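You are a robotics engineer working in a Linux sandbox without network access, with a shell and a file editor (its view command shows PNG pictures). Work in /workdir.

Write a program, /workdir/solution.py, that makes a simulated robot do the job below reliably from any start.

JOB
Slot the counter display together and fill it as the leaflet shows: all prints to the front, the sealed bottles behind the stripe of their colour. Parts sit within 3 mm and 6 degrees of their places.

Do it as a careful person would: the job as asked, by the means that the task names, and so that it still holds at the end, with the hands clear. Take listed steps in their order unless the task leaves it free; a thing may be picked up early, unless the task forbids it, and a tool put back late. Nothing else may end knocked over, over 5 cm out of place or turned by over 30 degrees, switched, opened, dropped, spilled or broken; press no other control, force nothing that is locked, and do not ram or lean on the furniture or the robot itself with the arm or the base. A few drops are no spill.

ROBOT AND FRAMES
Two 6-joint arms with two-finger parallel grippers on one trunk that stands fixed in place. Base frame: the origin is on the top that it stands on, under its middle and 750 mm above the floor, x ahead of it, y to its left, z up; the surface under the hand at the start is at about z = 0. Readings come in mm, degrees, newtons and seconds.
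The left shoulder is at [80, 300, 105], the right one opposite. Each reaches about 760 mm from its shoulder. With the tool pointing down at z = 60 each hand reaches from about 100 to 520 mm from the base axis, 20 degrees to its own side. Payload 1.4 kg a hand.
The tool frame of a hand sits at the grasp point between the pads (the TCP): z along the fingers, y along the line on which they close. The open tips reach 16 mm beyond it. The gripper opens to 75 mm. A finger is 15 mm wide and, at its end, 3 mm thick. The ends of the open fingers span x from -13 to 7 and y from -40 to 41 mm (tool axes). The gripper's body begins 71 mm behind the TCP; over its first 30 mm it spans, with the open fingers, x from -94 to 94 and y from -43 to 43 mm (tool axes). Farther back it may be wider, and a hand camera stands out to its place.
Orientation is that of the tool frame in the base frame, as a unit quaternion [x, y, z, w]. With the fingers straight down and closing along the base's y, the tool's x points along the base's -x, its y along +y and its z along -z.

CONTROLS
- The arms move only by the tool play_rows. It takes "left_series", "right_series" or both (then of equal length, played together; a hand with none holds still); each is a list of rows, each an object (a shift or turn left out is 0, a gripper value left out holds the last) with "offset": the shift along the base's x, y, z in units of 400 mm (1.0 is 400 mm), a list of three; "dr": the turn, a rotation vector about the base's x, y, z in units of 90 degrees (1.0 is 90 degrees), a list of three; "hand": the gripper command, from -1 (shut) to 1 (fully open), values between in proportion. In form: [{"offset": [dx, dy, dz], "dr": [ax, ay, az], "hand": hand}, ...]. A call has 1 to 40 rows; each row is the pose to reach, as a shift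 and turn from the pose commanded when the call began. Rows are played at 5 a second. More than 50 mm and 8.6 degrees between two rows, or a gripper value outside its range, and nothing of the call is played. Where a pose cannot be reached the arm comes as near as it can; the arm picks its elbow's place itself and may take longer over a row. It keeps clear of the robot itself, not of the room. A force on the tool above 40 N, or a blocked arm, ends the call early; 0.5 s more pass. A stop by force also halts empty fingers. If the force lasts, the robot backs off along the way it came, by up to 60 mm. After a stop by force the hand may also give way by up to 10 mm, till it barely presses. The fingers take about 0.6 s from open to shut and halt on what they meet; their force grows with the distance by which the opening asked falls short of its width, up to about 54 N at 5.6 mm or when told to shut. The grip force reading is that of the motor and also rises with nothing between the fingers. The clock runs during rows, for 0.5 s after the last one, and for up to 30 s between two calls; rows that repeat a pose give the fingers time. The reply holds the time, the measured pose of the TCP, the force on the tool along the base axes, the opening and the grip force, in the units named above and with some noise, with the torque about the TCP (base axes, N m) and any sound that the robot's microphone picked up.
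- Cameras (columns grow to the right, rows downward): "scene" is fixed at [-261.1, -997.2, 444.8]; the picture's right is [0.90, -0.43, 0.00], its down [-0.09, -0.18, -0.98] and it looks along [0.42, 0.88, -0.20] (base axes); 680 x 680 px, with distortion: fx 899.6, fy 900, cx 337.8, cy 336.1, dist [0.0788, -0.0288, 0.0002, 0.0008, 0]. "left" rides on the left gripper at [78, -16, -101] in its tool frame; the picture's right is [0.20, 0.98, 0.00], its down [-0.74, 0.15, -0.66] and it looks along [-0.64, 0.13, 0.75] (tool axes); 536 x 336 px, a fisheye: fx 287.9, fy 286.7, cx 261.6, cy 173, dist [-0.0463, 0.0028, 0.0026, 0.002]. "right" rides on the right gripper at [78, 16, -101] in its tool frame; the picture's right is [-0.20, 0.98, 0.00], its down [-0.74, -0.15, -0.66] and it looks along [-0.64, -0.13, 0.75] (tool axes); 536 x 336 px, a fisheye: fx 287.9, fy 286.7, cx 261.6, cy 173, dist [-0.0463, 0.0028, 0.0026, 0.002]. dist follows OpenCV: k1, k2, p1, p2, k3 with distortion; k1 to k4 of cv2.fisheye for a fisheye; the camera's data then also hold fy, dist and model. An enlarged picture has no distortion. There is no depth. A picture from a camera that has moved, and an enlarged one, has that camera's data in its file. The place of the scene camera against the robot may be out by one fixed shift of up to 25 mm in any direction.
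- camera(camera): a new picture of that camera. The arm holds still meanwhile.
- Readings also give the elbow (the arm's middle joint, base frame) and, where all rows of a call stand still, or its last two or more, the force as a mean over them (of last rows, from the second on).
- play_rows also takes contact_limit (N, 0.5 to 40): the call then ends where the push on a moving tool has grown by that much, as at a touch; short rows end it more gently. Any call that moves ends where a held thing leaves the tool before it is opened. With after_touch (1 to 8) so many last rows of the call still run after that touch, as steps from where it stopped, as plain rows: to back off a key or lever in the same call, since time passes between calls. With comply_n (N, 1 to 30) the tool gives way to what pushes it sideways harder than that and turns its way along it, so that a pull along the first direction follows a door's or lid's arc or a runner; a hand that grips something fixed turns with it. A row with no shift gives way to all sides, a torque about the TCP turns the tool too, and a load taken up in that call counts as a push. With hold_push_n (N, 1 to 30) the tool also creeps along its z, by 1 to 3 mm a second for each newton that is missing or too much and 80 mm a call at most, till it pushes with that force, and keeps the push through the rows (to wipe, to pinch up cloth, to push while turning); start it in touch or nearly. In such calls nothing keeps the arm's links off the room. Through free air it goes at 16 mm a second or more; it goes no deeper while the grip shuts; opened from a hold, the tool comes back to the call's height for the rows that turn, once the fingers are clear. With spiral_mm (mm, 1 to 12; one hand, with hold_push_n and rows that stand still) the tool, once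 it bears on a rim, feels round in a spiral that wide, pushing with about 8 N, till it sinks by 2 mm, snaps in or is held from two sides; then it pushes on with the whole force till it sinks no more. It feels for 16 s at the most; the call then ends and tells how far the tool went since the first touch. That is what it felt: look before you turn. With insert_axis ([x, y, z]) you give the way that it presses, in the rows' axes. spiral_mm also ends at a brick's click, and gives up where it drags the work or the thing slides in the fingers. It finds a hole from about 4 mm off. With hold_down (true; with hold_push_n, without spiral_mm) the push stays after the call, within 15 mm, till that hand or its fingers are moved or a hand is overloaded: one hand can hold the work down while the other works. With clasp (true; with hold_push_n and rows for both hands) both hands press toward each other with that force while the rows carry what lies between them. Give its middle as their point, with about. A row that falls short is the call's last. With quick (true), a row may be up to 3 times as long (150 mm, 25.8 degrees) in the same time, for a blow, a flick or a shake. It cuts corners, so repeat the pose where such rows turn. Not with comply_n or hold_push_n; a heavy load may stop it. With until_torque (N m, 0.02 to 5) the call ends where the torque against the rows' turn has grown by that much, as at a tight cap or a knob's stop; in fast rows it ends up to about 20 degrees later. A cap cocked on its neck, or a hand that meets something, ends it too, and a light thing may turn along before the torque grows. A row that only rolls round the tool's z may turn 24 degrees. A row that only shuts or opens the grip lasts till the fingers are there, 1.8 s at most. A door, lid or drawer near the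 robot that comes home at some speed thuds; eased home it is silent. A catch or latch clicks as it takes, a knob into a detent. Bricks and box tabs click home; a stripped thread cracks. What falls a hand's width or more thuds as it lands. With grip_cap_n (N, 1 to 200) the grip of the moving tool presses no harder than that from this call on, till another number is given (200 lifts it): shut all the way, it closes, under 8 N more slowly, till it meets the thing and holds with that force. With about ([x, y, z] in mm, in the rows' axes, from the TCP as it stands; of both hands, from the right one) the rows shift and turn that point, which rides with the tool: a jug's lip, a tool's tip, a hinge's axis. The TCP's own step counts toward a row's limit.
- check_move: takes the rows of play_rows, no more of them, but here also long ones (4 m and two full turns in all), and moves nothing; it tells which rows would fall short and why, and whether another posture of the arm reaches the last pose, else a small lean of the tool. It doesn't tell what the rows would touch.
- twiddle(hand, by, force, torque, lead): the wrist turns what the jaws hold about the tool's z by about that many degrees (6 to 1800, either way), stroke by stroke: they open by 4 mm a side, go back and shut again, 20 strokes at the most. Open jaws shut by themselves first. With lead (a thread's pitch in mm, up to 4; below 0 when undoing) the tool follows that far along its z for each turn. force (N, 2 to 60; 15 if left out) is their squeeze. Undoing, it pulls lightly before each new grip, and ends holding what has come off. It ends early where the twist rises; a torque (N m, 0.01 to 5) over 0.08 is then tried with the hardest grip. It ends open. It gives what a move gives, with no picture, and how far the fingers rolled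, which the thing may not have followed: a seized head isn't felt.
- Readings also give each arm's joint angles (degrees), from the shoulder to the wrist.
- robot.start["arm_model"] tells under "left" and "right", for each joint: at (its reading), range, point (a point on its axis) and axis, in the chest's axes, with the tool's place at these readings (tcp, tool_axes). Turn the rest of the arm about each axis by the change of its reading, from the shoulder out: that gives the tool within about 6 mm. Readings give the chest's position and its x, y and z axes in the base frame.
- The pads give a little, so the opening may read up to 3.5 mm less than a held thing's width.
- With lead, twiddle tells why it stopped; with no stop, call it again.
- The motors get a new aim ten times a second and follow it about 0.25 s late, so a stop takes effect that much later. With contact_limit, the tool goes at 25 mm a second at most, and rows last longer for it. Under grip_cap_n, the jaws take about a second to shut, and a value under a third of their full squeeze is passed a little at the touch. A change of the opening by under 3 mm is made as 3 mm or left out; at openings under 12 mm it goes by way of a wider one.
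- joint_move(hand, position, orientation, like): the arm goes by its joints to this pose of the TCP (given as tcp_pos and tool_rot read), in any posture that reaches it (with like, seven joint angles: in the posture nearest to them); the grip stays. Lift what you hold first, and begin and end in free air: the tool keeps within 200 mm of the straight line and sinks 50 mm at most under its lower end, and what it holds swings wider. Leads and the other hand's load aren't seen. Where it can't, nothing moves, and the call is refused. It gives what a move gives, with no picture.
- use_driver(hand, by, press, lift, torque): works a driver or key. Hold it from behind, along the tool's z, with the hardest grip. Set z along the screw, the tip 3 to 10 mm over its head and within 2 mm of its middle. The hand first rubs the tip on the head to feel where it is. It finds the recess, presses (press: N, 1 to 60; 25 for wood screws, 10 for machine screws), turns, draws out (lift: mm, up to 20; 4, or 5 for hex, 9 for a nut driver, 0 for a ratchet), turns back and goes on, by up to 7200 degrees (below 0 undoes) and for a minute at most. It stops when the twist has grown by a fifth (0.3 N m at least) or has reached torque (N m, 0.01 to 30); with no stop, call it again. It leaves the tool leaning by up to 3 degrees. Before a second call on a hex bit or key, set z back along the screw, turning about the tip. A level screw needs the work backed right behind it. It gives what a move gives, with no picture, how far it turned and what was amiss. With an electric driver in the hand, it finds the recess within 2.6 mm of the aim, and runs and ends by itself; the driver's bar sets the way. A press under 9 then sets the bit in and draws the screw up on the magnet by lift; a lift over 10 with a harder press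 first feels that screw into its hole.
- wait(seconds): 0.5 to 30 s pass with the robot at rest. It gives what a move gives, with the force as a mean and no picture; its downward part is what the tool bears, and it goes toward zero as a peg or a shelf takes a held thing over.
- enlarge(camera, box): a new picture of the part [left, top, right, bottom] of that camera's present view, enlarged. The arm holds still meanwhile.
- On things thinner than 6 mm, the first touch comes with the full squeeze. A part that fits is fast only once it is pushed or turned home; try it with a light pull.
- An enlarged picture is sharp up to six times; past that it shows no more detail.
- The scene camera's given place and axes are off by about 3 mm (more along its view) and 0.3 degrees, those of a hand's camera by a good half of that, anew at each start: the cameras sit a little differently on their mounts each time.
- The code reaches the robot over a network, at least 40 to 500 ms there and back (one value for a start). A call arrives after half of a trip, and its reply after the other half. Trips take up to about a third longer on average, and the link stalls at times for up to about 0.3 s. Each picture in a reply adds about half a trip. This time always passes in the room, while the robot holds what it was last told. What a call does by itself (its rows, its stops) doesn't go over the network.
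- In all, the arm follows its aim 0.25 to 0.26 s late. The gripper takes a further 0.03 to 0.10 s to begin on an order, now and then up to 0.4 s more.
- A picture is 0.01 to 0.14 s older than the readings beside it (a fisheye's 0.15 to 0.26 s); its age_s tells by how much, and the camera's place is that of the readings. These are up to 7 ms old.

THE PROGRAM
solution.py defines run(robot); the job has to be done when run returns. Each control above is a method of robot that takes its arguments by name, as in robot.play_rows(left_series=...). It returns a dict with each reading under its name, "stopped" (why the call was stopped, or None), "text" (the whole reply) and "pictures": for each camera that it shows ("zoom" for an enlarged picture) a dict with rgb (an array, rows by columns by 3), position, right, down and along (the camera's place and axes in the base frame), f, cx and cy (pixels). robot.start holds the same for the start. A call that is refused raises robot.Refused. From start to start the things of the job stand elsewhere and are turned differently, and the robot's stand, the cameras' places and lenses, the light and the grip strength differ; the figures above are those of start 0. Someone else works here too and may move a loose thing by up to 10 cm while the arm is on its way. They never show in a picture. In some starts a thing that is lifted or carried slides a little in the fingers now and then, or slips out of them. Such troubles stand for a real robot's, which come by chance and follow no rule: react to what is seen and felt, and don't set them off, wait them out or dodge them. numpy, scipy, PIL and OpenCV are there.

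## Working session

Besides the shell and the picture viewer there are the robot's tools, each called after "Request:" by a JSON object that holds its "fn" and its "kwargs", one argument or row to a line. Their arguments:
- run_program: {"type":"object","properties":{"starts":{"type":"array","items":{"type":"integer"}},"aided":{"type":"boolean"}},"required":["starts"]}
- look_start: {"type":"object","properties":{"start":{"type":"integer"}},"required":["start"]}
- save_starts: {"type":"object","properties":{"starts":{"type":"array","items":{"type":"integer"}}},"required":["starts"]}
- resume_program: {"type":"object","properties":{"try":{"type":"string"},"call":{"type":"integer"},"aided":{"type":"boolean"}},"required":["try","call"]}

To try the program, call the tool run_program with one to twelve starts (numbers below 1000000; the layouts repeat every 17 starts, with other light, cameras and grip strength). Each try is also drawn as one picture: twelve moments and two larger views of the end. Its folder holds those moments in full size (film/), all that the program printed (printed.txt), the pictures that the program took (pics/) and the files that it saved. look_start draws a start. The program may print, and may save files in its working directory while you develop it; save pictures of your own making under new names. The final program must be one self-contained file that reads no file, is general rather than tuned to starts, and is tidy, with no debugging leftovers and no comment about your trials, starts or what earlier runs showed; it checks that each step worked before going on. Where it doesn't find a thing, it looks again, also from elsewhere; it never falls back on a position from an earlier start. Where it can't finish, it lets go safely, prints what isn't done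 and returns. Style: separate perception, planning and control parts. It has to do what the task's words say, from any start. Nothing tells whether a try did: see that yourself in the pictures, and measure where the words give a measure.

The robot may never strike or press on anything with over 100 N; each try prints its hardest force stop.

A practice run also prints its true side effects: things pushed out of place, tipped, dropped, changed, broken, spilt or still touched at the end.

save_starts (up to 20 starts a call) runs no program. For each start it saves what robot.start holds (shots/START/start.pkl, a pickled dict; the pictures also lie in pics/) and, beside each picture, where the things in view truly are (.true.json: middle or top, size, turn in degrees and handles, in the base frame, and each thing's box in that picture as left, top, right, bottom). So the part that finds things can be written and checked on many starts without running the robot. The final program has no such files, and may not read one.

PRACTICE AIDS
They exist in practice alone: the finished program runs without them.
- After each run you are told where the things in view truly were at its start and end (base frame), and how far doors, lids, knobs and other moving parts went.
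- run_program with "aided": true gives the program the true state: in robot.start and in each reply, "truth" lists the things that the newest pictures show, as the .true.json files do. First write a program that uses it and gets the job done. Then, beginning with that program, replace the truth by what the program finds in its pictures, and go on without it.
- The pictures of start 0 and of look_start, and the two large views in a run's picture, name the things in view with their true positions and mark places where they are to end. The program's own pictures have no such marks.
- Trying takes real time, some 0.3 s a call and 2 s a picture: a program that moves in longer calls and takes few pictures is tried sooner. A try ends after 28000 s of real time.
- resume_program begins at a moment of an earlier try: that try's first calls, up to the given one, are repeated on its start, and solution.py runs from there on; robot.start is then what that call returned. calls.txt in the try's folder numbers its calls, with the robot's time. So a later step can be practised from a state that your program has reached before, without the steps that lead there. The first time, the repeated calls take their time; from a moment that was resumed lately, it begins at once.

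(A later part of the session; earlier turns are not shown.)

```bash
cd /workdir && cat src/6a_kin.py src/6b_plans.py src/7_arm.py
```

```text
# ======================================================================================
# Planning
# ======================================================================================

JOINTS = [0, 1, 3, 4, 5, 6]


class Kinematics:
    """An arm's joints, and how its true tool and camera lie against their readings."""

    # How far these errors may go: the joints' zeros, their bending, the camera's mount, the tool's place at rest.
    SPREADS = np.r_[[2.0] * 6, 0.3, 0.3, 1.0, 1.0, [1.7] * 3, [0.2] * 3, [4.0] * 3]

    def __init__(self, start, side):
        model, chest = start["arm_model"][side], np.round(start["chest position"])
        self.rest, self.limits = np.array(model["at"])[JOINTS], np.array(model["range"])[JOINTS]
        self.points, self.axes = np.array(model["point"])[JOINTS] + chest, unit(np.array(model["axis"])[JOINTS])
        self.tool = pose(Rotation.from_matrix(np.transpose(model["tool_axes"])).as_matrix(), model["tcp"] + chest)
        self.set_errors(np.zeros(len(self.SPREADS)))

    def set_errors(self, errors):
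        self.errors = errors
        self.mount_error = small_pose(errors[10:16])
        self.displacement = shift(*errors[16:] + (self.tool - self.forward(self.rest + self.misreading(self.rest)))[:3, 3])

    def chain(self, angles):
        """The tool's pose, and a point and the direction of each joint's axis."""
        link, points, axes = np.eye(4), [], []
        for point, axis, angle in zip(self.points, self.axes, angles - self.rest):
            points.append(apply(link, point))
            axes.append(link[:3, :3] @ axis)
            rotation = turn(axis * angle)
            link = link @ pose(rotation, point - rotation @ point)
        return link @ self.tool, np.array(points), np.array(axes)

    def forward(self, angles):
        return self.chain(angles)[0]

    def jacobian(self, angles, tip=np.eye(4)):
        tool, points, axes = self.chain(angles)
        tool = tool @ tip
        return tool, np.vstack([np.radians(np.cross(axes, tool[:3, 3] - points)).T, axes.T])

    def solve(self, goal, angles, tip=np.eye(4)):
        """The readings at which the tool truly is at the goal or, where a limit forbids that, leans least about tip."""
        low, high = self.limits[:, 0] + (2.5, 2.5, 30, 2.5, 2.5, 2.5), self.limits[:, 1] - 2.5
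        angles, weights = np.clip(angles, low, high), np.array([1, 1, 1, 0.1, 0.1, 0.1])
        goal, misreading = inverse(self.displacement) @ goal @ tip, self.misreading(angles)
        for _ in range(40):
            tool, slope = self.jacobian(angles + misreading, tip)
            error, slope = difference(goal, tool) * weights, slope * weights[:, None]
            step = np.linalg.lstsq(slope, error, rcond=None)[0]
            held = (angles >= high) & (step > 0) | (angles <= low) & (step < 0)
            if held.any():
                step = np.linalg.lstsq(slope * ~held, error, rcond=None)[0]
            longest = np.abs(step).max()
            angles = np.clip(angles + step * 12 / max(longest, 12), low, high)
            if longest < 0.02:
                break
            if longest > 0.5:
                misreading = self.misreading(angles)
        return angles

    def reached(self, goal, angles):
        """The true pose that the tool takes when it is sent to the goal."""
        return self.true_forward(self.solve(goal, angles))

    def weight_torques(self, angles):
        tool, points, axes = self.chain(angles)
        centres = np.array([points[1:3].mean(axis=0), points[2:4].mean(axis=0), points[4], points[5],
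                            apply(tool, (-10, 0, -95))])
        weights = np.outer([1.4, 1.0, 0.45, 0.4, 0.65], -9.8e-3 * Z)
        return np.array([np.cross(centres[k - 1:] - points[k], weights[k - 1:]).sum(axis=0) @ axes[k] for k in range(1, 5)])

    def misreading(self, angles):
        """True joint angles less the read ones."""
        return self.errors[:6] + np.r_[0, self.errors[6:10] * self.weight_torques(angles), 0]

    def true_forward(self, angles):
        return self.displacement @ self.forward(angles + self.misreading(angles))

    def true_tool(self, angles, read):
        return self.true_forward(angles) @ inverse(self.forward(angles)) @ read

    def true_camera(self, angles, read):
        return self.true_tool(angles, read) @ self.mount_error


# The joint angles, the camera's read pose, a thing, and that thing's pose before the camera.
Sighting = namedtuple("Sighting", "angles read thing seen")


def calibrate(kinematics, sightings, known=()):
    """Fits the arm's errors so that the things seen stand level on the table, each in one place.

    The places of the known things are kept; those of the others are fitted too. Returns each sighting's misfit.
    """
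    free = list(dict.fromkeys(sighting.thing for sighting in sightings if sighting.thing not in known))
    count = len(kinematics.SPREADS)

    def residuals(x):
        kinematics.set_errors(x[:count])
        for thing, place in zip(free, x[count:].reshape(-1, 3)):
            thing.home = thing.offset = flat_pose(*place)
        misses = [difference(thing.pose @ inverse(seen), kinematics.true_camera(angles, read))
                  for angles, read, thing, seen in sightings]
        return np.r_[np.ravel(np.array(misses) / (1, 1, 1, 0.3, 0.3, 0.3)), x[:count] / kinematics.SPREADS]

    start = np.concatenate([kinematics.errors] + [(*thing.pose[:2, 3], yaw_of(thing.pose)) for thing in free])
    best = least_squares(residuals, start, loss="soft_l1", f_scale=2.0, max_nfev=12).x
    return np.linalg.norm(residuals(best)[:-count].reshape(-1, 6), axis=1)


SAFE_HEIGHT = 170.0      # the open fingers pass over the bottles at this height

# Where the hands look from, given from the base (left hand) and from the rack (right hand).
LEFT_STATIONS = [tool_pose((35, -110, 150), -90, 15), tool_pose((5, -50, 150), -80),
                 tool_pose((35, -10, 170), 0, 25), tool_pose((5, 55, 145))]
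RIGHT_STATIONS = [tool_pose((-40, -110, 175), 60, 10), tool_pose((-70, -50, 165), 20, 10),
                  tool_pose((-20, -60, 150), 90, 15), tool_pose((60, -120, 170), 90, 40)]

SEARCH_STATIONS = [tool_pose((290, 215, SAFE_HEIGHT)), tool_pose((290, 90, 215), -30, 15),
                   tool_pose((260, 320, SAFE_HEIGHT), 0, 10), tool_pose((380, 230, SAFE_HEIGHT), -50, 10)]
HIGH_SEARCH_STATIONS = [tool_pose((290, 420, 270), -60), tool_pose((290, 120, 270), 30), tool_pose((170, 120, 270))]


def gate(height, attitude=np.eye(4)):
    """The places, from a part's seat, over a slot's mouth at that height and inside it."""
    return shift(z=height + 3.5) @ attitude, shift(z=height - 10) @ attitude


def left_corner_first(inward):
    """The sign tilted in its own plane about its left corner, which is set a little toward the middle.

    It leans back a little, so that it clears the side boards.
    """
    return shift(inward - 64.5) @ pose(turn(-X) @ turn(-Y * 6)) @ shift(64.5)


# How a part goes in: the tool's pose on it, the places (from its seat) that it passes on its way down,
# the slots that it has to enter, its play once it is in, the tool's way off it, how closely it is aimed,
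# and its pose on the seat as it is let go.
Plan = namedtuple("Plan", "grasp way gates play away within home", defaults=[shift(z=30), 0.8, np.eye(4)])
SIDE_PLAN = Plan(tool_pose((-4, 0, 58), 0, 20), [shift(z=52)], [gate(40)], (0.4, 0.4, 0.3, 0.8, 0.3, 0.4))
SHORT_PLAN = Plan(tool_pose((-26, 0, 44), 0, 15), [shift(z=62)], [gate(50), gate(25), gate(8)],
                  (0.4, 0.4, 0.3, 1.5, 0.5, 0.4))
PLANS = {
    "left side board": SIDE_PLAN,
    "right side board": SIDE_PLAN,
    "long divider": Plan(tool_pose((-5, 0, 43), 0, 10), [flat_pose(0, 0, 20, 85), flat_pose(0, 0, 20, 16)], [gate(8)],
                         (0.4, 0.4, 0.3, 4, 0.3, 0.3)),
    "left short divider": SHORT_PLAN,
    "right short divider": SHORT_PLAN,
    "front board": Plan(tool_pose((-8, 0, 45), 0, 12), [shift(0, -4, 62), shift(0, -4, 46)], [gate(40)],
                        (0.4, 0.4, 0.3, 0.8, 0.3, 0.4)),
}
FRAME = list(PLANS)
PLANS["sign"] = Plan(tool_pose((40, 0, 160), 180, 70), [shift(0, 14, 62), shift(0, 4, 50) @ left_corner_first(2)],
                     [gate(40, left_corner_first(2)), (shift(z=32) @ left_corner_first(0.6), shift(-0.5, 0, 27))],
                     (0.4, 0.4, 0.3, 1, 0.3, 0.4), shift(0, -60, 20))
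LEANING = pose(turn(X * 4.5))        # holding the ticket so, the gripper clears the bottles
PLANS["price ticket"] = Plan(tool_pose((0, 0, 37)), [shift(0, -4, 20) @ LEANING], [gate(8, LEANING)],
                             (1, 0.4, 0.3, 4, 0.3, 0.5), home=LEANING)
BOTTLE_PLAN = Plan(None, [], [gate(72), gate(42)], (1, 1, 0.3, 0.3, 0.3, 1), shift(z=42), 1.2)
STRIPE_STATION = tool_pose((-75, 0, 130), 0, 5)
SIGN_STATIONS = [tool_pose((-40, 135, 200), -29, 45), tool_pose((40, 190, 185), -50, 25),
                 tool_pose((137, 170, 175), -84, 10), tool_pose((137, 72, 150), -84, 7)]
WAY_TO_FRONT = [tool_pose((x, y, 175), -90) for x, y in ((135, 130), (-100, 130), (-100, -60))]
BOTTLE_STATIONS = [tool_pose((40, 120, 175), 10, 10), tool_pose((80, 110, 170), 80, 10), tool_pose((-63, 120, 185), 50, 5)]
MORE_BOTTLE_STATIONS = [tool_pose((120, 20, 175), 10, 15), tool_pose((130, 170, 175), 30, 20),
                        tool_pose((20, 220, 175), 70, 20), tool_pose((-90, 130, 175), 85, 10)]
BOTTLE_GRIP = BOTTLE_HEIGHT - 6      # the height on a bottle at which it is taken
CARRY_HEIGHT = 158.0                 # a bottle's foot passes over the others at this height


def on_table(thing, z=0.0):
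    return flat_pose(*thing.pose[:2, 3], yaw_of(thing.pose), z)


def raised(tool, height=SAFE_HEIGHT):
    return shift(z=max(height - tool[2, 3], 0)) @ tool


def astride_ticket(back):
    """The tool's pose, from the ticket's seat, with the fingertips on both sides of its top and so far behind it."""
    return shift(0, back, 29) @ pose(turn(X * 9)) @ tool_pose((0, 0, 13))


def bottle_grasp(kinematics, bottle, seat):
    """The tool's pose on a bottle with which the arm best reaches both it and, with its print in front, its seat."""
    def cost(heading, lean, flip):
        grasp = tool_pose((0, 0, BOTTLE_GRIP), heading, lean)
        stands = flat_pose(*bottle.pose[:2, 3], yaw_of(bottle.pose) + flip, bottle.pose[2, 3])
        goals = (shift(z=12) @ stands @ grasp, shift(z=60) @ seat @ grasp)
        misses = [np.linalg.norm(difference(kinematics.reached(goal, kinematics.rest), goal)) for goal in goals]
        return sum(misses) + abs(heading) / 40 + lean / 30

    options = [(heading, lean, flip) for heading in (-40, -20, 0, 20, 40) for lean in (8, 18) for flip in (0, 180)
               if abs(wrap(yaw_of(bottle.pose) + flip + heading - bearing(kinematics, bottle.pose))) < 105]
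    heading, lean, flip = min(options, key=lambda option: cost(*option))
    return tool_pose((0, 0, BOTTLE_GRIP), heading, lean), flip


def bearing(kinematics, place):
    """The heading from an arm's shoulder to a place."""
    x, y = place[:2, 3] - kinematics.points[0, :2]
    return np.degrees(np.arctan2(y, x))


# ======================================================================================
# Control
# ======================================================================================

class Trouble(Exception):
    """A step could not be done."""


class Moved(Trouble):
    """The base or the rack is not where it was."""

    def __init__(self, thing):
        super().__init__(f"the {thing.name} is not where it was")
        self.thing = thing


class Slipped(Trouble):
    """A held part has left the fingers."""


class Stuck(Trouble):
    """A step cannot be started again."""


class Arm:
    """One arm with its gripper and camera. All poses given to it and read from it are true ones."""

    FRICTION = np.array([0.25, 0.15, 0.52, 0.31, 0.28, 0.3])   # degrees by which a joint stops short of its aim
    LOAD_FRICTION = np.array([0, 0.06, 0, 0.15, 0.1, 0])       # and so much more for each N m that it bears
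    BACKLASH = np.array([0.15, 0, 0, 0, 0, 0.07])              # degrees by which a link trails its motor

    def __init__(self, robot, side):
        self.robot, self.side = robot, side
        self.kinematics = Kinematics(robot.start, side)
        self.lens = View(robot.start["pictures"][side])
        self.hand = Gripper()
        self.aim = self.read_pose(robot.start)                   # the pose last commanded, as it would be read
        self.mount = inverse(self.aim) @ self.lens.read_pose
        self.angles = self.wanted = np.array(robot.start[side + "_joint angles"])[JOINTS]
        self.sag = np.zeros(6)                                   # by how much each joint's aim has to lead at rest
        self.tip = np.eye(4)                                     # the point of the tool or its load that leads
        self.load, self.load_opening = None, 0.0
        self.taken_at = self.taken_from = None                   # where the tool and its load were at the grip
        self.take(robot.start)

    @property
    def tool(self):
        return self.hand.pose

    def read_pose(self, reply):
        return pose(Rotation.from_quat(reply[self.side + "_tool_rot"]).as_matrix(), reply[self.side + "_tcp_pos"])

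    def take(self, reply):
        """Takes in the readings of a reply."""
        motors, read = np.array(reply[self.side + "_joint angles"])[JOINTS], self.read_pose(reply)
        tool, slope = self.kinematics.jacobian(motors)
        self.motors = motors + np.linalg.solve(slope.T @ slope + 4 * np.eye(6), slope.T @ difference(read, tool))
        self.angles = np.clip(self.angles, self.motors - self.BACKLASH, self.motors + self.BACKLASH)
        self.opening = reply[self.side + "_opening"]
        self.hand.shape = gripper_shape(self.opening)
        self.locate(read @ self.mount)

    def locate(self, read_camera):
        kinematics = self.kinematics
        self.read_camera = kinematics.forward(self.angles) @ inverse(kinematics.forward(self.motors)) @ read_camera
        self.camera = kinematics.true_camera(self.angles, self.read_camera)
        self.hand.offset = kinematics.true_tool(self.angles, self.read_camera @ inverse(self.mount))

    def look(self, points=None):
        """A picture: the whole view, or an enlarged part of it that holds the given points."""
        if points is None:
            picture = self.robot.camera(camera=self.side)["pictures"][self.side]
        else:
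            size = np.array([self.lens.width, self.lens.height])
            pixels = np.clip(self.lens.project(apply(inverse(self.camera), points)), 0, size)
            side = int(np.clip(np.ptp(pixels, axis=0).max() + 24, 100, size.min()))
            corner = np.clip((pixels.min(axis=0) + pixels.max(axis=0) - side) / 2, 0, size - side).astype(int)
            picture = self.robot.enlarge(camera=self.side, box=np.r_[corner, corner + side].tolist())["pictures"]["zoom"]
        view = View(picture)
        self.locate(view.read_pose)
        view.pose, view.hand = self.camera, copy(self.hand)
        return view

    def play(self, aims, opening=None, **options):
        """Commands the poses, one a row. Returns whether they were played to the end."""
        for first in range(0, len(aims), 40):
            part = aims[first:first + 40]
            rows = [{"offset": list(six[:3] / 400), "dr": list(six[3:] / 90)}
                    for six in (difference(aim, self.aim) for aim in part)]
            if opening is not None:
                rows[0]["hand"] = float(np.clip(opening / 37.5 - 1, -1, 1))
            reply = self.robot.play_rows(**{self.side + "_series": rows}, **options)
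            self.take(reply)
            self.aim = self.read_pose(reply) if reply["stopped"] else part[-1]
            if self.load is not None and self.opening < self.load_opening / 2:
                self.load.put(*self.taken_from)
                self.load, self.tip = None, np.eye(4)
                raise Slipped("it slipped out of the fingers")
            if reply["stopped"]:
                return False
            if any("out of reach" in key for key in reply):
                self.rest_here(reply)
                return False
        return True

    def rest_here(self, reply):
        """After rows that fell short, makes the pose reached the pose commanded."""
        try:
            self.take(self.robot.joint_move(hand=self.side, position=reply[self.side + "_tcp_pos"],
                                            orientation=reply[self.side + "_tool_rot"]))
        except self.robot.Refused:
            pass
        self.aim = self.read_pose(reply)

    def move(self, *goals, step=35.0, opening=None, **options):
        """Goes through the goals along straight lines, by about step a row, each joint led against its friction."""
        kinematics = self.kinematics
        aims, last, angles, lead = [self.aim], self.tool @ self.tip, self.angles, np.zeros(6)
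        for goal in goals:
            six = difference(goal @ self.tip, last)
            count = int(np.ceil(max(np.linalg.norm(six[:3]) / step, np.linalg.norm(six[3:]) / 6.5, 0.01)))
            for k in range(1, count + 1):
                between = moved(last, six * k / count) @ inverse(self.tip)
                before, angles = angles, kinematics.solve(between, angles, self.tip)
                lead = np.clip(lead + (angles - before) / 0.2, -1, 1)
                friction = self.FRICTION + self.LOAD_FRICTION * np.abs(np.r_[0, kinematics.weight_torques(angles), 0])
                aim = kinematics.forward(angles + self.sag + lead * (friction + self.BACKLASH))
                aims += rows_between(aims[-1], aim)
            last = goal @ self.tip
        self.wanted, self.angles = angles, angles - lead
        return self.play(aims[1:] + aims[-1:], opening, **options)

    def correct(self, goal, within=0.7, tries=1):
        """Moves again while the tool is off the goal that it was sent to, and learns the sag from the miss."""
        for _ in range(tries):
            six = difference(self.kinematics.true_forward(self.wanted) @ self.tip, self.tool @ self.tip)
            if max(np.linalg.norm(six[:3]), 1.5 * np.linalg.norm(six[3:])) < within:
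                return
            sag, before = self.sag, self.tool
            self.learn()
            self.move(goal)
            if np.linalg.norm((self.tool - before)[:3, 3]) < 0.15 * (np.linalg.norm(six[:3]) - 1):
                self.sag = sag       # the tool is held up by something
                return

    def learn(self):
        miss = self.wanted - self.angles
        self.sag = np.clip(self.sag + 0.6 * np.clip(miss, -0.8, 0.8), -1.3, 1.3)

    def set_fingers(self, opening, **options):
        self.play([self.aim] * 2, opening, **options)

    def grip(self, part):
        """Shuts the fingers on a part. Returns whether they hold something of its thickness; if not, they open again."""
        opening = self.opening
        self.set_fingers(0, grip_cap_n=part.squeeze)
        if self.opening < 0.35 or abs(self.opening + 1 - part.thickness) > 1 + part.thickness / 8:
            self.set_fingers(opening)
            return False
        self.load, self.load_opening = part, self.opening
        self.taken_at, self.taken_from = self.tool, (part.carrier, part.offset, part.play)
        held = inverse(self.tool) @ part.pose
        part.put(self.hand, self.hand.flatten(held) if isinstance(part, Board) else held, JUST_TAKEN)
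        return True

    def release(self):
        self.load, self.tip = None, np.eye(4)
        self.set_fingers(self.load_opening + 12)

    def lead_with(self, part):
        """From now on the part's foot keeps to the way that is asked, where the tool cannot."""
        self.tip = shift(*(inverse(self.tool) @ part.pose)[:3, 3])


def rows_between(start, end):
    """Poses from start to end, no farther apart than a row may go."""
    six = difference(end, start)
    count = int(np.ceil(max(np.linalg.norm(six[:3]) / 48, np.linalg.norm(six[3:]) / 8.3, 0.01)))
    return [moved(start, six * k / count) for k in range(1, count + 1)]
```

```bash
cd /workdir && cat src/8_job.py
```

```text
class Job:
    """The leaflet's steps."""

    def __init__(self, robot):
        self.left, self.right = Arm(robot, "left"), Arm(robot, "right")
        self.scene = Scene([self.left.hand, self.right.hand])
        self.base, self.rack, self.boards = self.scene.base, self.scene.rack, self.scene.boards

    def steps(self):
        """The sign is taken up first because it stands in the way of the boards beside it."""
        steps = [("find the base and the rack", self.survey), ("take up the sign", self.take_sign)]
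        steps += [("fit the " + name, partial(self.fit_board, self.boards[name])) for name in FRAME]
        for row, x in (("back", PITCH / 2 - 0.4), ("front", -PITCH / 2)):
            for column, y in (("right", -PITCH), ("middle", 0), ("left", PITCH)):
                steps.append((f"fill the {row} {column} cell", partial(self.fit_bottle, x, y)))
        return steps + [("fit the sign", self.fit_sign),
                        ("fit the price ticket", partial(self.fit_board, self.boards["price ticket"])),
                        ("stand the price ticket upright", self.right_ticket)]

    # ---- finding the base and the rack

    def survey(self):
        arm = self.left
        for each in (self.left, self.right):
            each.move(raised(each.tool))
        view = self.find([self.base, self.rack])
        self.calibrate(arm, [on_table(self.base) @ station for station in LEFT_STATIONS], view)
        view = arm.look()
        self.scene.update(view, [self.base])
        self.scene.note_white(view)

    def find(self, missing):
        """Searches from one station after another till the things are found. Returns the last picture."""
        arm = self.left
        for station in HIGH_SEARCH_STATIONS if self.scene.bottles else SEARCH_STATIONS:
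            arm.move(raised(arm.tool, station[2, 3]), station, opening=None if arm.load else 75)
            view = arm.look()
            missing = [root for root in missing if not self.scene.find(view, root)]
            if not missing:
                return view
        raise Trouble(f"the {missing[0].name} is not found")

    def calibrate(self, arm, stations, view=None, known=()):
        """Looks at the base and the rack from several stations, and learns the arm's errors from that."""
        sightings, misses = [], []
        for station in [None] * (view is not None) + stations:
            if station is not None:
                arm.move(station, opening=10)
                arm.learn()
                view = arm.look()
            for root in (self.rack, self.base) if known else (self.base, self.rack):
                seen = self.scene.sight(view, root, roughly=len(sightings) < 4)
                if seen is not None:
                    sightings.append(Sighting(arm.angles, arm.read_camera, root, seen))
                    misses = calibrate(arm.kinematics, sightings, known)
                    arm.locate(view.read_pose)
                    view.pose = arm.camera
        agreeing = [sighting.thing for sighting, miss in zip(sightings, misses) if miss < 8]
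        if len(agreeing) < 4 or agreeing.count(self.rack) < 2:
            arm.kinematics.set_errors(0 * arm.kinematics.errors)
            arm.locate(view.read_pose)
            raise Moved(self.rack)

    # ---- bringing a held part into its seat

    def tool_for(self, arm, part, place):
        """The tool's pose that brings a held part to a place given from its seat."""
        return self.base.pose @ part.seat @ place @ inverse(part.pose) @ arm.tool

    def place_of(self, part):
        return inverse(self.base.pose @ part.seat) @ part.pose

    def watch(self, arm, part, close=True):
        """Looks at a held part and the display, with the left hand's camera. Returns how well the display agrees."""
        scene, bottle = self.scene, isinstance(part, Bottle)
        around = np.vstack([apply(part.pose, part.foot * 1.2), apply(self.base.pose @ part.seat, part.foot * 1.2)])
        around = np.vstack([around + 25 * axis for axis in (X, -X, Y, -Y)])
        if bottle:
            around = np.vstack([around, apply(part.pose, part.shape.corners)])
        view = self.left.look(around if close else None)
        reaches = FINE if close and arm is self.left else COARSE
        base_was = self.base.pose
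        agreement = scene.update(view, scene.frame(), reaches)
        if bottle:
            scene.follow(view, part, BOTTLE_HOLD, reaches)
            scene.note_print(view, part)
            arm.lead_with(part)
        elif arm is self.right:
            carry_along(part, base_was, self.base.pose)
            scene.follow(view, part, SIGN_HOLD, reaches)
            arm.lead_with(part)
        else:
            scene.follow_board(view, part, reaches)
        return agreement

    def hover(self, arm, part, place, within):
        """Brings a held part to a place by sight."""
        for _ in range(5):
            goal = self.tool_for(arm, part, place)
            arm.move(goal, step=12)
            arm.correct(goal, within, 2)
            self.watch(arm, part)
            miss = np.abs(apply(self.place_of(part), part.foot) - apply(place, part.foot)).max(axis=0)
            if np.all(miss < (1.3 * within, within, 5)):
                return

    def pass_gate(self, arm, part, over, inside, within):
        """Lowers a held part into a slot. Where it lands on the rim, it starts again from against its slide."""
        bias = np.eye(4)
        for _ in range(6):
            self.hover(arm, part, bias @ over, within)
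            before = self.place_of(part)[:3, 3]
            arm.move(self.tool_for(arm, part, bias @ inside), step=2.5)
            self.watch(arm, part)
            if np.max((apply(self.place_of(part), part.foot) - apply(inside, part.foot))[:, 2]) < 7:
                return
            bias = shift(*np.clip(0.3 * (before - self.place_of(part)[:3, 3]), -1.2, 1.2)[:2])
        arm.move(shift(z=15) @ arm.tool, step=8)
        raise Trouble("it does not enter its slot")

    def lower(self, arm, part, plan):
        """Brings a held part down into its seat. Returns its place there, also where it drops the last of the way."""
        if self.watch(arm, part, close=False) < 0.2 and self.watch(arm, part, close=False) < 0.2:
            raise Moved(self.base)
        for place in plan.way:
            self.hover(arm, part, place, 2.0)
        self.pass_gate(arm, part, *plan.gates[0], plan.within)
        try:
            for over, inside in plan.gates[1:]:
                self.pass_gate(arm, part, over, inside, plan.within)
            for press in (5, 8, 11):
                arm.move(self.tool_for(arm, part, shift(z=-press) @ plan.home), step=5)
                self.watch(arm, part)
                if apply(self.place_of(part), part.foot)[:, 2].max() < 2:
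                    break
            arm.move(self.tool_for(arm, part, shift(z=-1) @ plan.home))
        except Slipped:
            return shift(z=4)
        return self.place_of(part)

    def sits(self, part, plan):
        """Looks whether a part that was let go sits in its place."""
        for points in (None, apply(part.pose, 1.2 * part.shape.corners)):
            view = self.left.look(points)
            self.scene.update(view, [thing for thing in self.scene.frame() if thing is not part])
            self.scene.best_of(view, part, [part.seat @ plan.home, part.offset], LET_GO)
            if np.abs(apply(self.place_of(part), part.foot) - part.foot).max() < 3.5:
                part.home, part.play = part.seat, np.array(plan.play, float)
                return True
        return False

    def put_in(self, arm, part, plan):
        """Puts a held part into its seat. Where it is then seen not to sit, it is taken again."""
        grasp = inverse(part.offset)
        for tries_left in (2, 1, 0):
            place = self.lower(arm, part, plan)
            arm.release()
            part.put(self.base, part.seat @ place, LET_GO)
            arm.move(plan.away @ arm.tool, step=12)
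            if self.sits(part, plan):
                return
            if not tries_left or not self.grasp(arm, part, part.pose @ grasp):
                raise Stuck("it does not sit in its place")
            arm.move(shift(z=plan.gates[0][0][2, 3] - self.place_of(part)[2, 3]) @ arm.tool, step=7)

    def grasp(self, arm, part, goal):
        """Goes the last of the way to a part and grips it. Returns whether it is held; if not, the hand goes back."""
        before = arm.tool
        arm.move(goal, step=8)
        arm.correct(goal, 1.2, 2)
        if not arm.grip(part):
            arm.move(before, step=12)
        return arm.load is part

    # ---- boards

    def pick(self, arm, board, approach):
        """Takes a board by its faces and draws it up out of the rack."""
        def goal():
            return on_table(board, board.pose[2, 3]) @ PLANS[board.name].grasp

        arm.move(approach @ goal(), opening=24)
        if self.scene.update(arm.look(), self.scene.on(self.rack), COARSE) < 0.3:
            raise Moved(self.rack)
        near = moved(goal(), 0.2 * six_of(approach))
        arm.move(near, step=20)
        arm.correct(near, 1.5)
        self.scene.update(arm.look(), self.scene.on(self.rack))
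        held = goal()
        if not self.grasp(arm, board, held):
            arm.move(approach @ held, step=12)
            raise Trouble("the fingers missed it")
        arm.move(shift(z=28) @ held, step=7)

    def fit_board(self, board):
        arm, plan = self.left, PLANS[board.name]
        if arm.load is None:
            arm.move(raised(arm.tool), raised(on_table(board) @ plan.grasp), opening=24)
            self.pick(arm, board, shift(z=55))
            arm.move(shift(0, 30, 70) @ arm.tool)
        start = self.tool_for(arm, board, plan.way[0])
        lift = shift(z=max(100 - self.place_of(board)[2, 3], 0))
        arm.move(lift @ arm.tool, shift(z=100 - plan.way[0][2, 3]) @ start, shift(z=6) @ start)
        self.put_in(arm, board, plan)

    def take_sign(self):
        arm = self.right
        self.left.move(raised(self.left.tool), on_table(self.base) @ LEFT_STATIONS[-1])
        self.calibrate(arm, [on_table(self.rack) @ station for station in RIGHT_STATIONS], known=(self.base, self.rack))
        self.pick(arm, self.boards["sign"], shift(y=-60))
        arm.move(shift(0, -150, 5) @ arm.tool, step=20)

    def fit_sign(self):
        """The right hand brings the sign, and the left one watches: first from afar, then from behind the display."""
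        arm, sign, plan = self.right, self.boards["sign"], PLANS["sign"]
        if arm.load is None:
            raise Stuck("it is no longer in the hand")
        afar, *way_round = (on_table(self.base) @ station for station in SIGN_STATIONS)
        self.left.move(raised(self.left.tool), afar, opening=2)
        if self.scene.update(self.left.look(), self.scene.frame(), COARSE) < 0.2:
            raise Moved(self.base)
        waiting, start = arm.tool, shift(10, 0, 12) @ self.tool_for(arm, sign, plan.way[0])
        arm.move(shift(0, -200, 5) @ start, start, step=25)
        arm.correct(start, 2, 2)
        try:
            self.scene.find_sign(self.left.look())
            self.left.move(*way_round)
            self.put_in(arm, sign, plan)
        except Trouble:
            arm.move(shift(z=start[2, 3] - arm.tool[2, 3]) @ arm.tool, start, shift(0, -200, 5) @ start, waiting, step=15)
            raise
        arm.move(shift(30, -330, 30) @ arm.tool, step=25)
        self.left.move(*(on_table(self.base) @ station for station in WAY_TO_FRONT))

    def right_ticket(self):
        """The ticket has play enough to lean. Where it does, the fingers close loosely about its top to stand it up."""
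        arm, ticket, bias = self.left, self.boards["price ticket"], 0.0
        for tried in range(7):
            seat = self.base.pose @ ticket.seat
            arm.move(shift(z=10) @ arm.tool, seat @ shift(0, -28, 25) @ astride_ticket(0), step=10, opening=20)
            view = arm.look(apply(seat, ticket.shape.corners * (2.5, 40, 1)))
            self.scene.update(view, [thing for thing in self.scene.frame() if thing is not ticket])
            lean = self.scene.note_lean(view, ticket)
            if abs(lean) <= 5:
                arm.move(shift(-20, 0, 100) @ arm.tool)
                return
            bias += 0.7 * np.sign(lean) * (tried > 0)
            goal = self.base.pose @ ticket.seat @ astride_ticket(0.9 * np.sign(lean) + bias) @ inverse(arm.hand.pads)
            arm.move(shift(z=14) @ goal, goal, step=5)
            arm.correct(goal, 0.7, 2)
            for opening in (4.2, 20):
                arm.set_fingers(opening)
        raise Trouble("it leans")

    # ---- bottles

    def read_stripes(self):
        arm = self.left
        for lift in (0, 25):
            arm.move(raised(arm.tool), on_table(self.base, lift) @ STRIPE_STATION, opening=75)
            view = arm.look()
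            self.scene.update(view, self.scene.frame(), COARSE)
            if self.scene.note_stripes(view):
                return
        self.scene.stripes = {}
        raise Trouble("the stripes cannot be read")

    def find_bottles(self, stations):
        arm, views = self.left, []
        for station in stations:
            arm.move(raised(arm.tool), on_table(self.base) @ station, opening=75)
            views.append(arm.look())
        self.scene.note_bottles(views)

    def sight_bottle(self, bottle):
        """Looks at a loose bottle from where the hand is. Returns whether it stands about where it was."""
        view = self.left.look(apply(bottle.pose, bottle.shape.corners * (1.8, 1.8, 1)))
        x, y = bottle.pose[:2, 3]
        spots = [spot for spot in self.scene.loose_spots([view], (x - 20, x + 20), (y - 20, y + 20)) if spot[1] == bottle.kind]
        if not spots:
            return False
        bottle.put(None, flat_pose(*spots[0][2:], yaw_of(bottle.pose), 3), STANDING)
        return self.scene.update(view, [bottle], COARSE) > 0.45 and self.scene.note_print(view, bottle)

    def take_bottle(self, bottle):
        """Takes a bottle by its cover from above. Returns whether that worked."""
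        arm = self.left
        station = flat_pose(*bottle.pose[:2, 3], bearing(arm.kinematics, bottle.pose)) @ tool_pose((-40, 0, 165), 0, 10)
        arm.move(raised(arm.tool), station, opening=50)
        arm.learn()
        if not self.sight_bottle(bottle):
            return False
        grasp, flip = bottle_grasp(arm.kinematics, bottle, self.base.pose @ bottle.seat)
        bottle.offset = bottle.offset @ flat_pose(0, 0, flip)
        for height in (38, 14):
            goal = shift(z=height) @ on_table(bottle, bottle.pose[2, 3]) @ grasp
            arm.move(goal, step=15 if height < 20 else 35, opening=42)
            arm.correct(goal, 2)
            if not self.sight_bottle(bottle):
                return False
        if not self.grasp(arm, bottle, on_table(bottle, bottle.pose[2, 3]) @ grasp):
            return False
        arm.lead_with(bottle)
        arm.move(shift(z=25) @ arm.tool, step=10)
        return True

    def fetch_bottle(self, kind, seat):
        for stations in (None, BOTTLE_STATIONS, BOTTLE_STATIONS, MORE_BOTTLE_STATIONS, MORE_BOTTLE_STATIONS):
            if stations:
                self.find_bottles(stations)
            for bottle in self.scene.bottles:
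                if bottle.kind == kind and bottle.carrier is None:
                    bottle.seat = seat
                    if self.take_bottle(bottle):
                        return
        raise Trouble(f"no {kind} bottle is found")

    def fit_bottle(self, x, y):
        arm = self.left
        if not self.scene.stripes:
            self.read_stripes()
        if arm.load is None:
            self.fetch_bottle(self.scene.stripes[y], flat_pose(x, y, 0, TILE_TOP))
        bottle = arm.load
        above = [self.tool_for(arm, bottle, shift(z=z)) for z in (CARRY_HEIGHT - TILE_TOP, 112)]
        arm.move(shift(z=CARRY_HEIGHT - bottle.pose[2, 3]) @ arm.tool, *above, step=25)
        self.put_in(arm, bottle, BOTTLE_PLAN)

    # ---- when things go wrong

    def attempt(self, step):
        """Does a step, and starts it again where it fails."""
        for tries_left in (2, 1, 0):
            try:
                return step()
            except Moved as moved_thing:
                if not tries_left:
                    raise
                self.find([moved_thing.thing])
            except Stuck:
                raise
            except Trouble:
                if not tries_left:
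                    raise

    def put_back(self, arm):
        """Sets what a hand holds back where it was taken, feeling for its slot."""
        over = shift(z=25) @ arm.taken_at
        height = max(arm.tool[2, 3] + 20, over[2, 3] + (125 if arm is self.left else 5))
        arm.move(*(shift(z=height - tool[2, 3]) @ tool for tool in (arm.tool, over)), step=20)
        for aside in (0, 1.5, -1.5, 3, -3):
            arm.move(over @ shift(y=aside), step=20)
            arm.correct(over @ shift(y=aside), 0.8, 3)
            arm.move(arm.taken_at @ shift(y=aside), step=4)
            if arm.tool[2, 3] < arm.taken_at[2, 3] + 9:
                break
        arm.release()
        arm.move((shift(z=60) if arm is self.left else shift(0, -150, 20)) @ arm.tool, step=15)

    def stand_down(self):
        """Empties the hands and lifts them clear."""
        for arm in (self.left, self.right):
            try:
                if arm.load is not None:
                    self.put_back(arm)
                arm.move(raised(arm.tool))
            except Trouble as trouble:
                print(f"Could not empty the {arm.side} hand: {trouble}.")


def run(robot):
    job = Job(robot)
    steps = job.steps()
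    for done, (name, step) in enumerate(steps):
        try:
            job.attempt(step)
        except (Trouble, robot.Refused) as trouble:
            print(f"Could not {name}: {trouble}.")
            job.stand_down()
            print("Not done:", "; ".join(name for name, _ in steps[done:]))
            return
    print("The display is put together and filled.")
```

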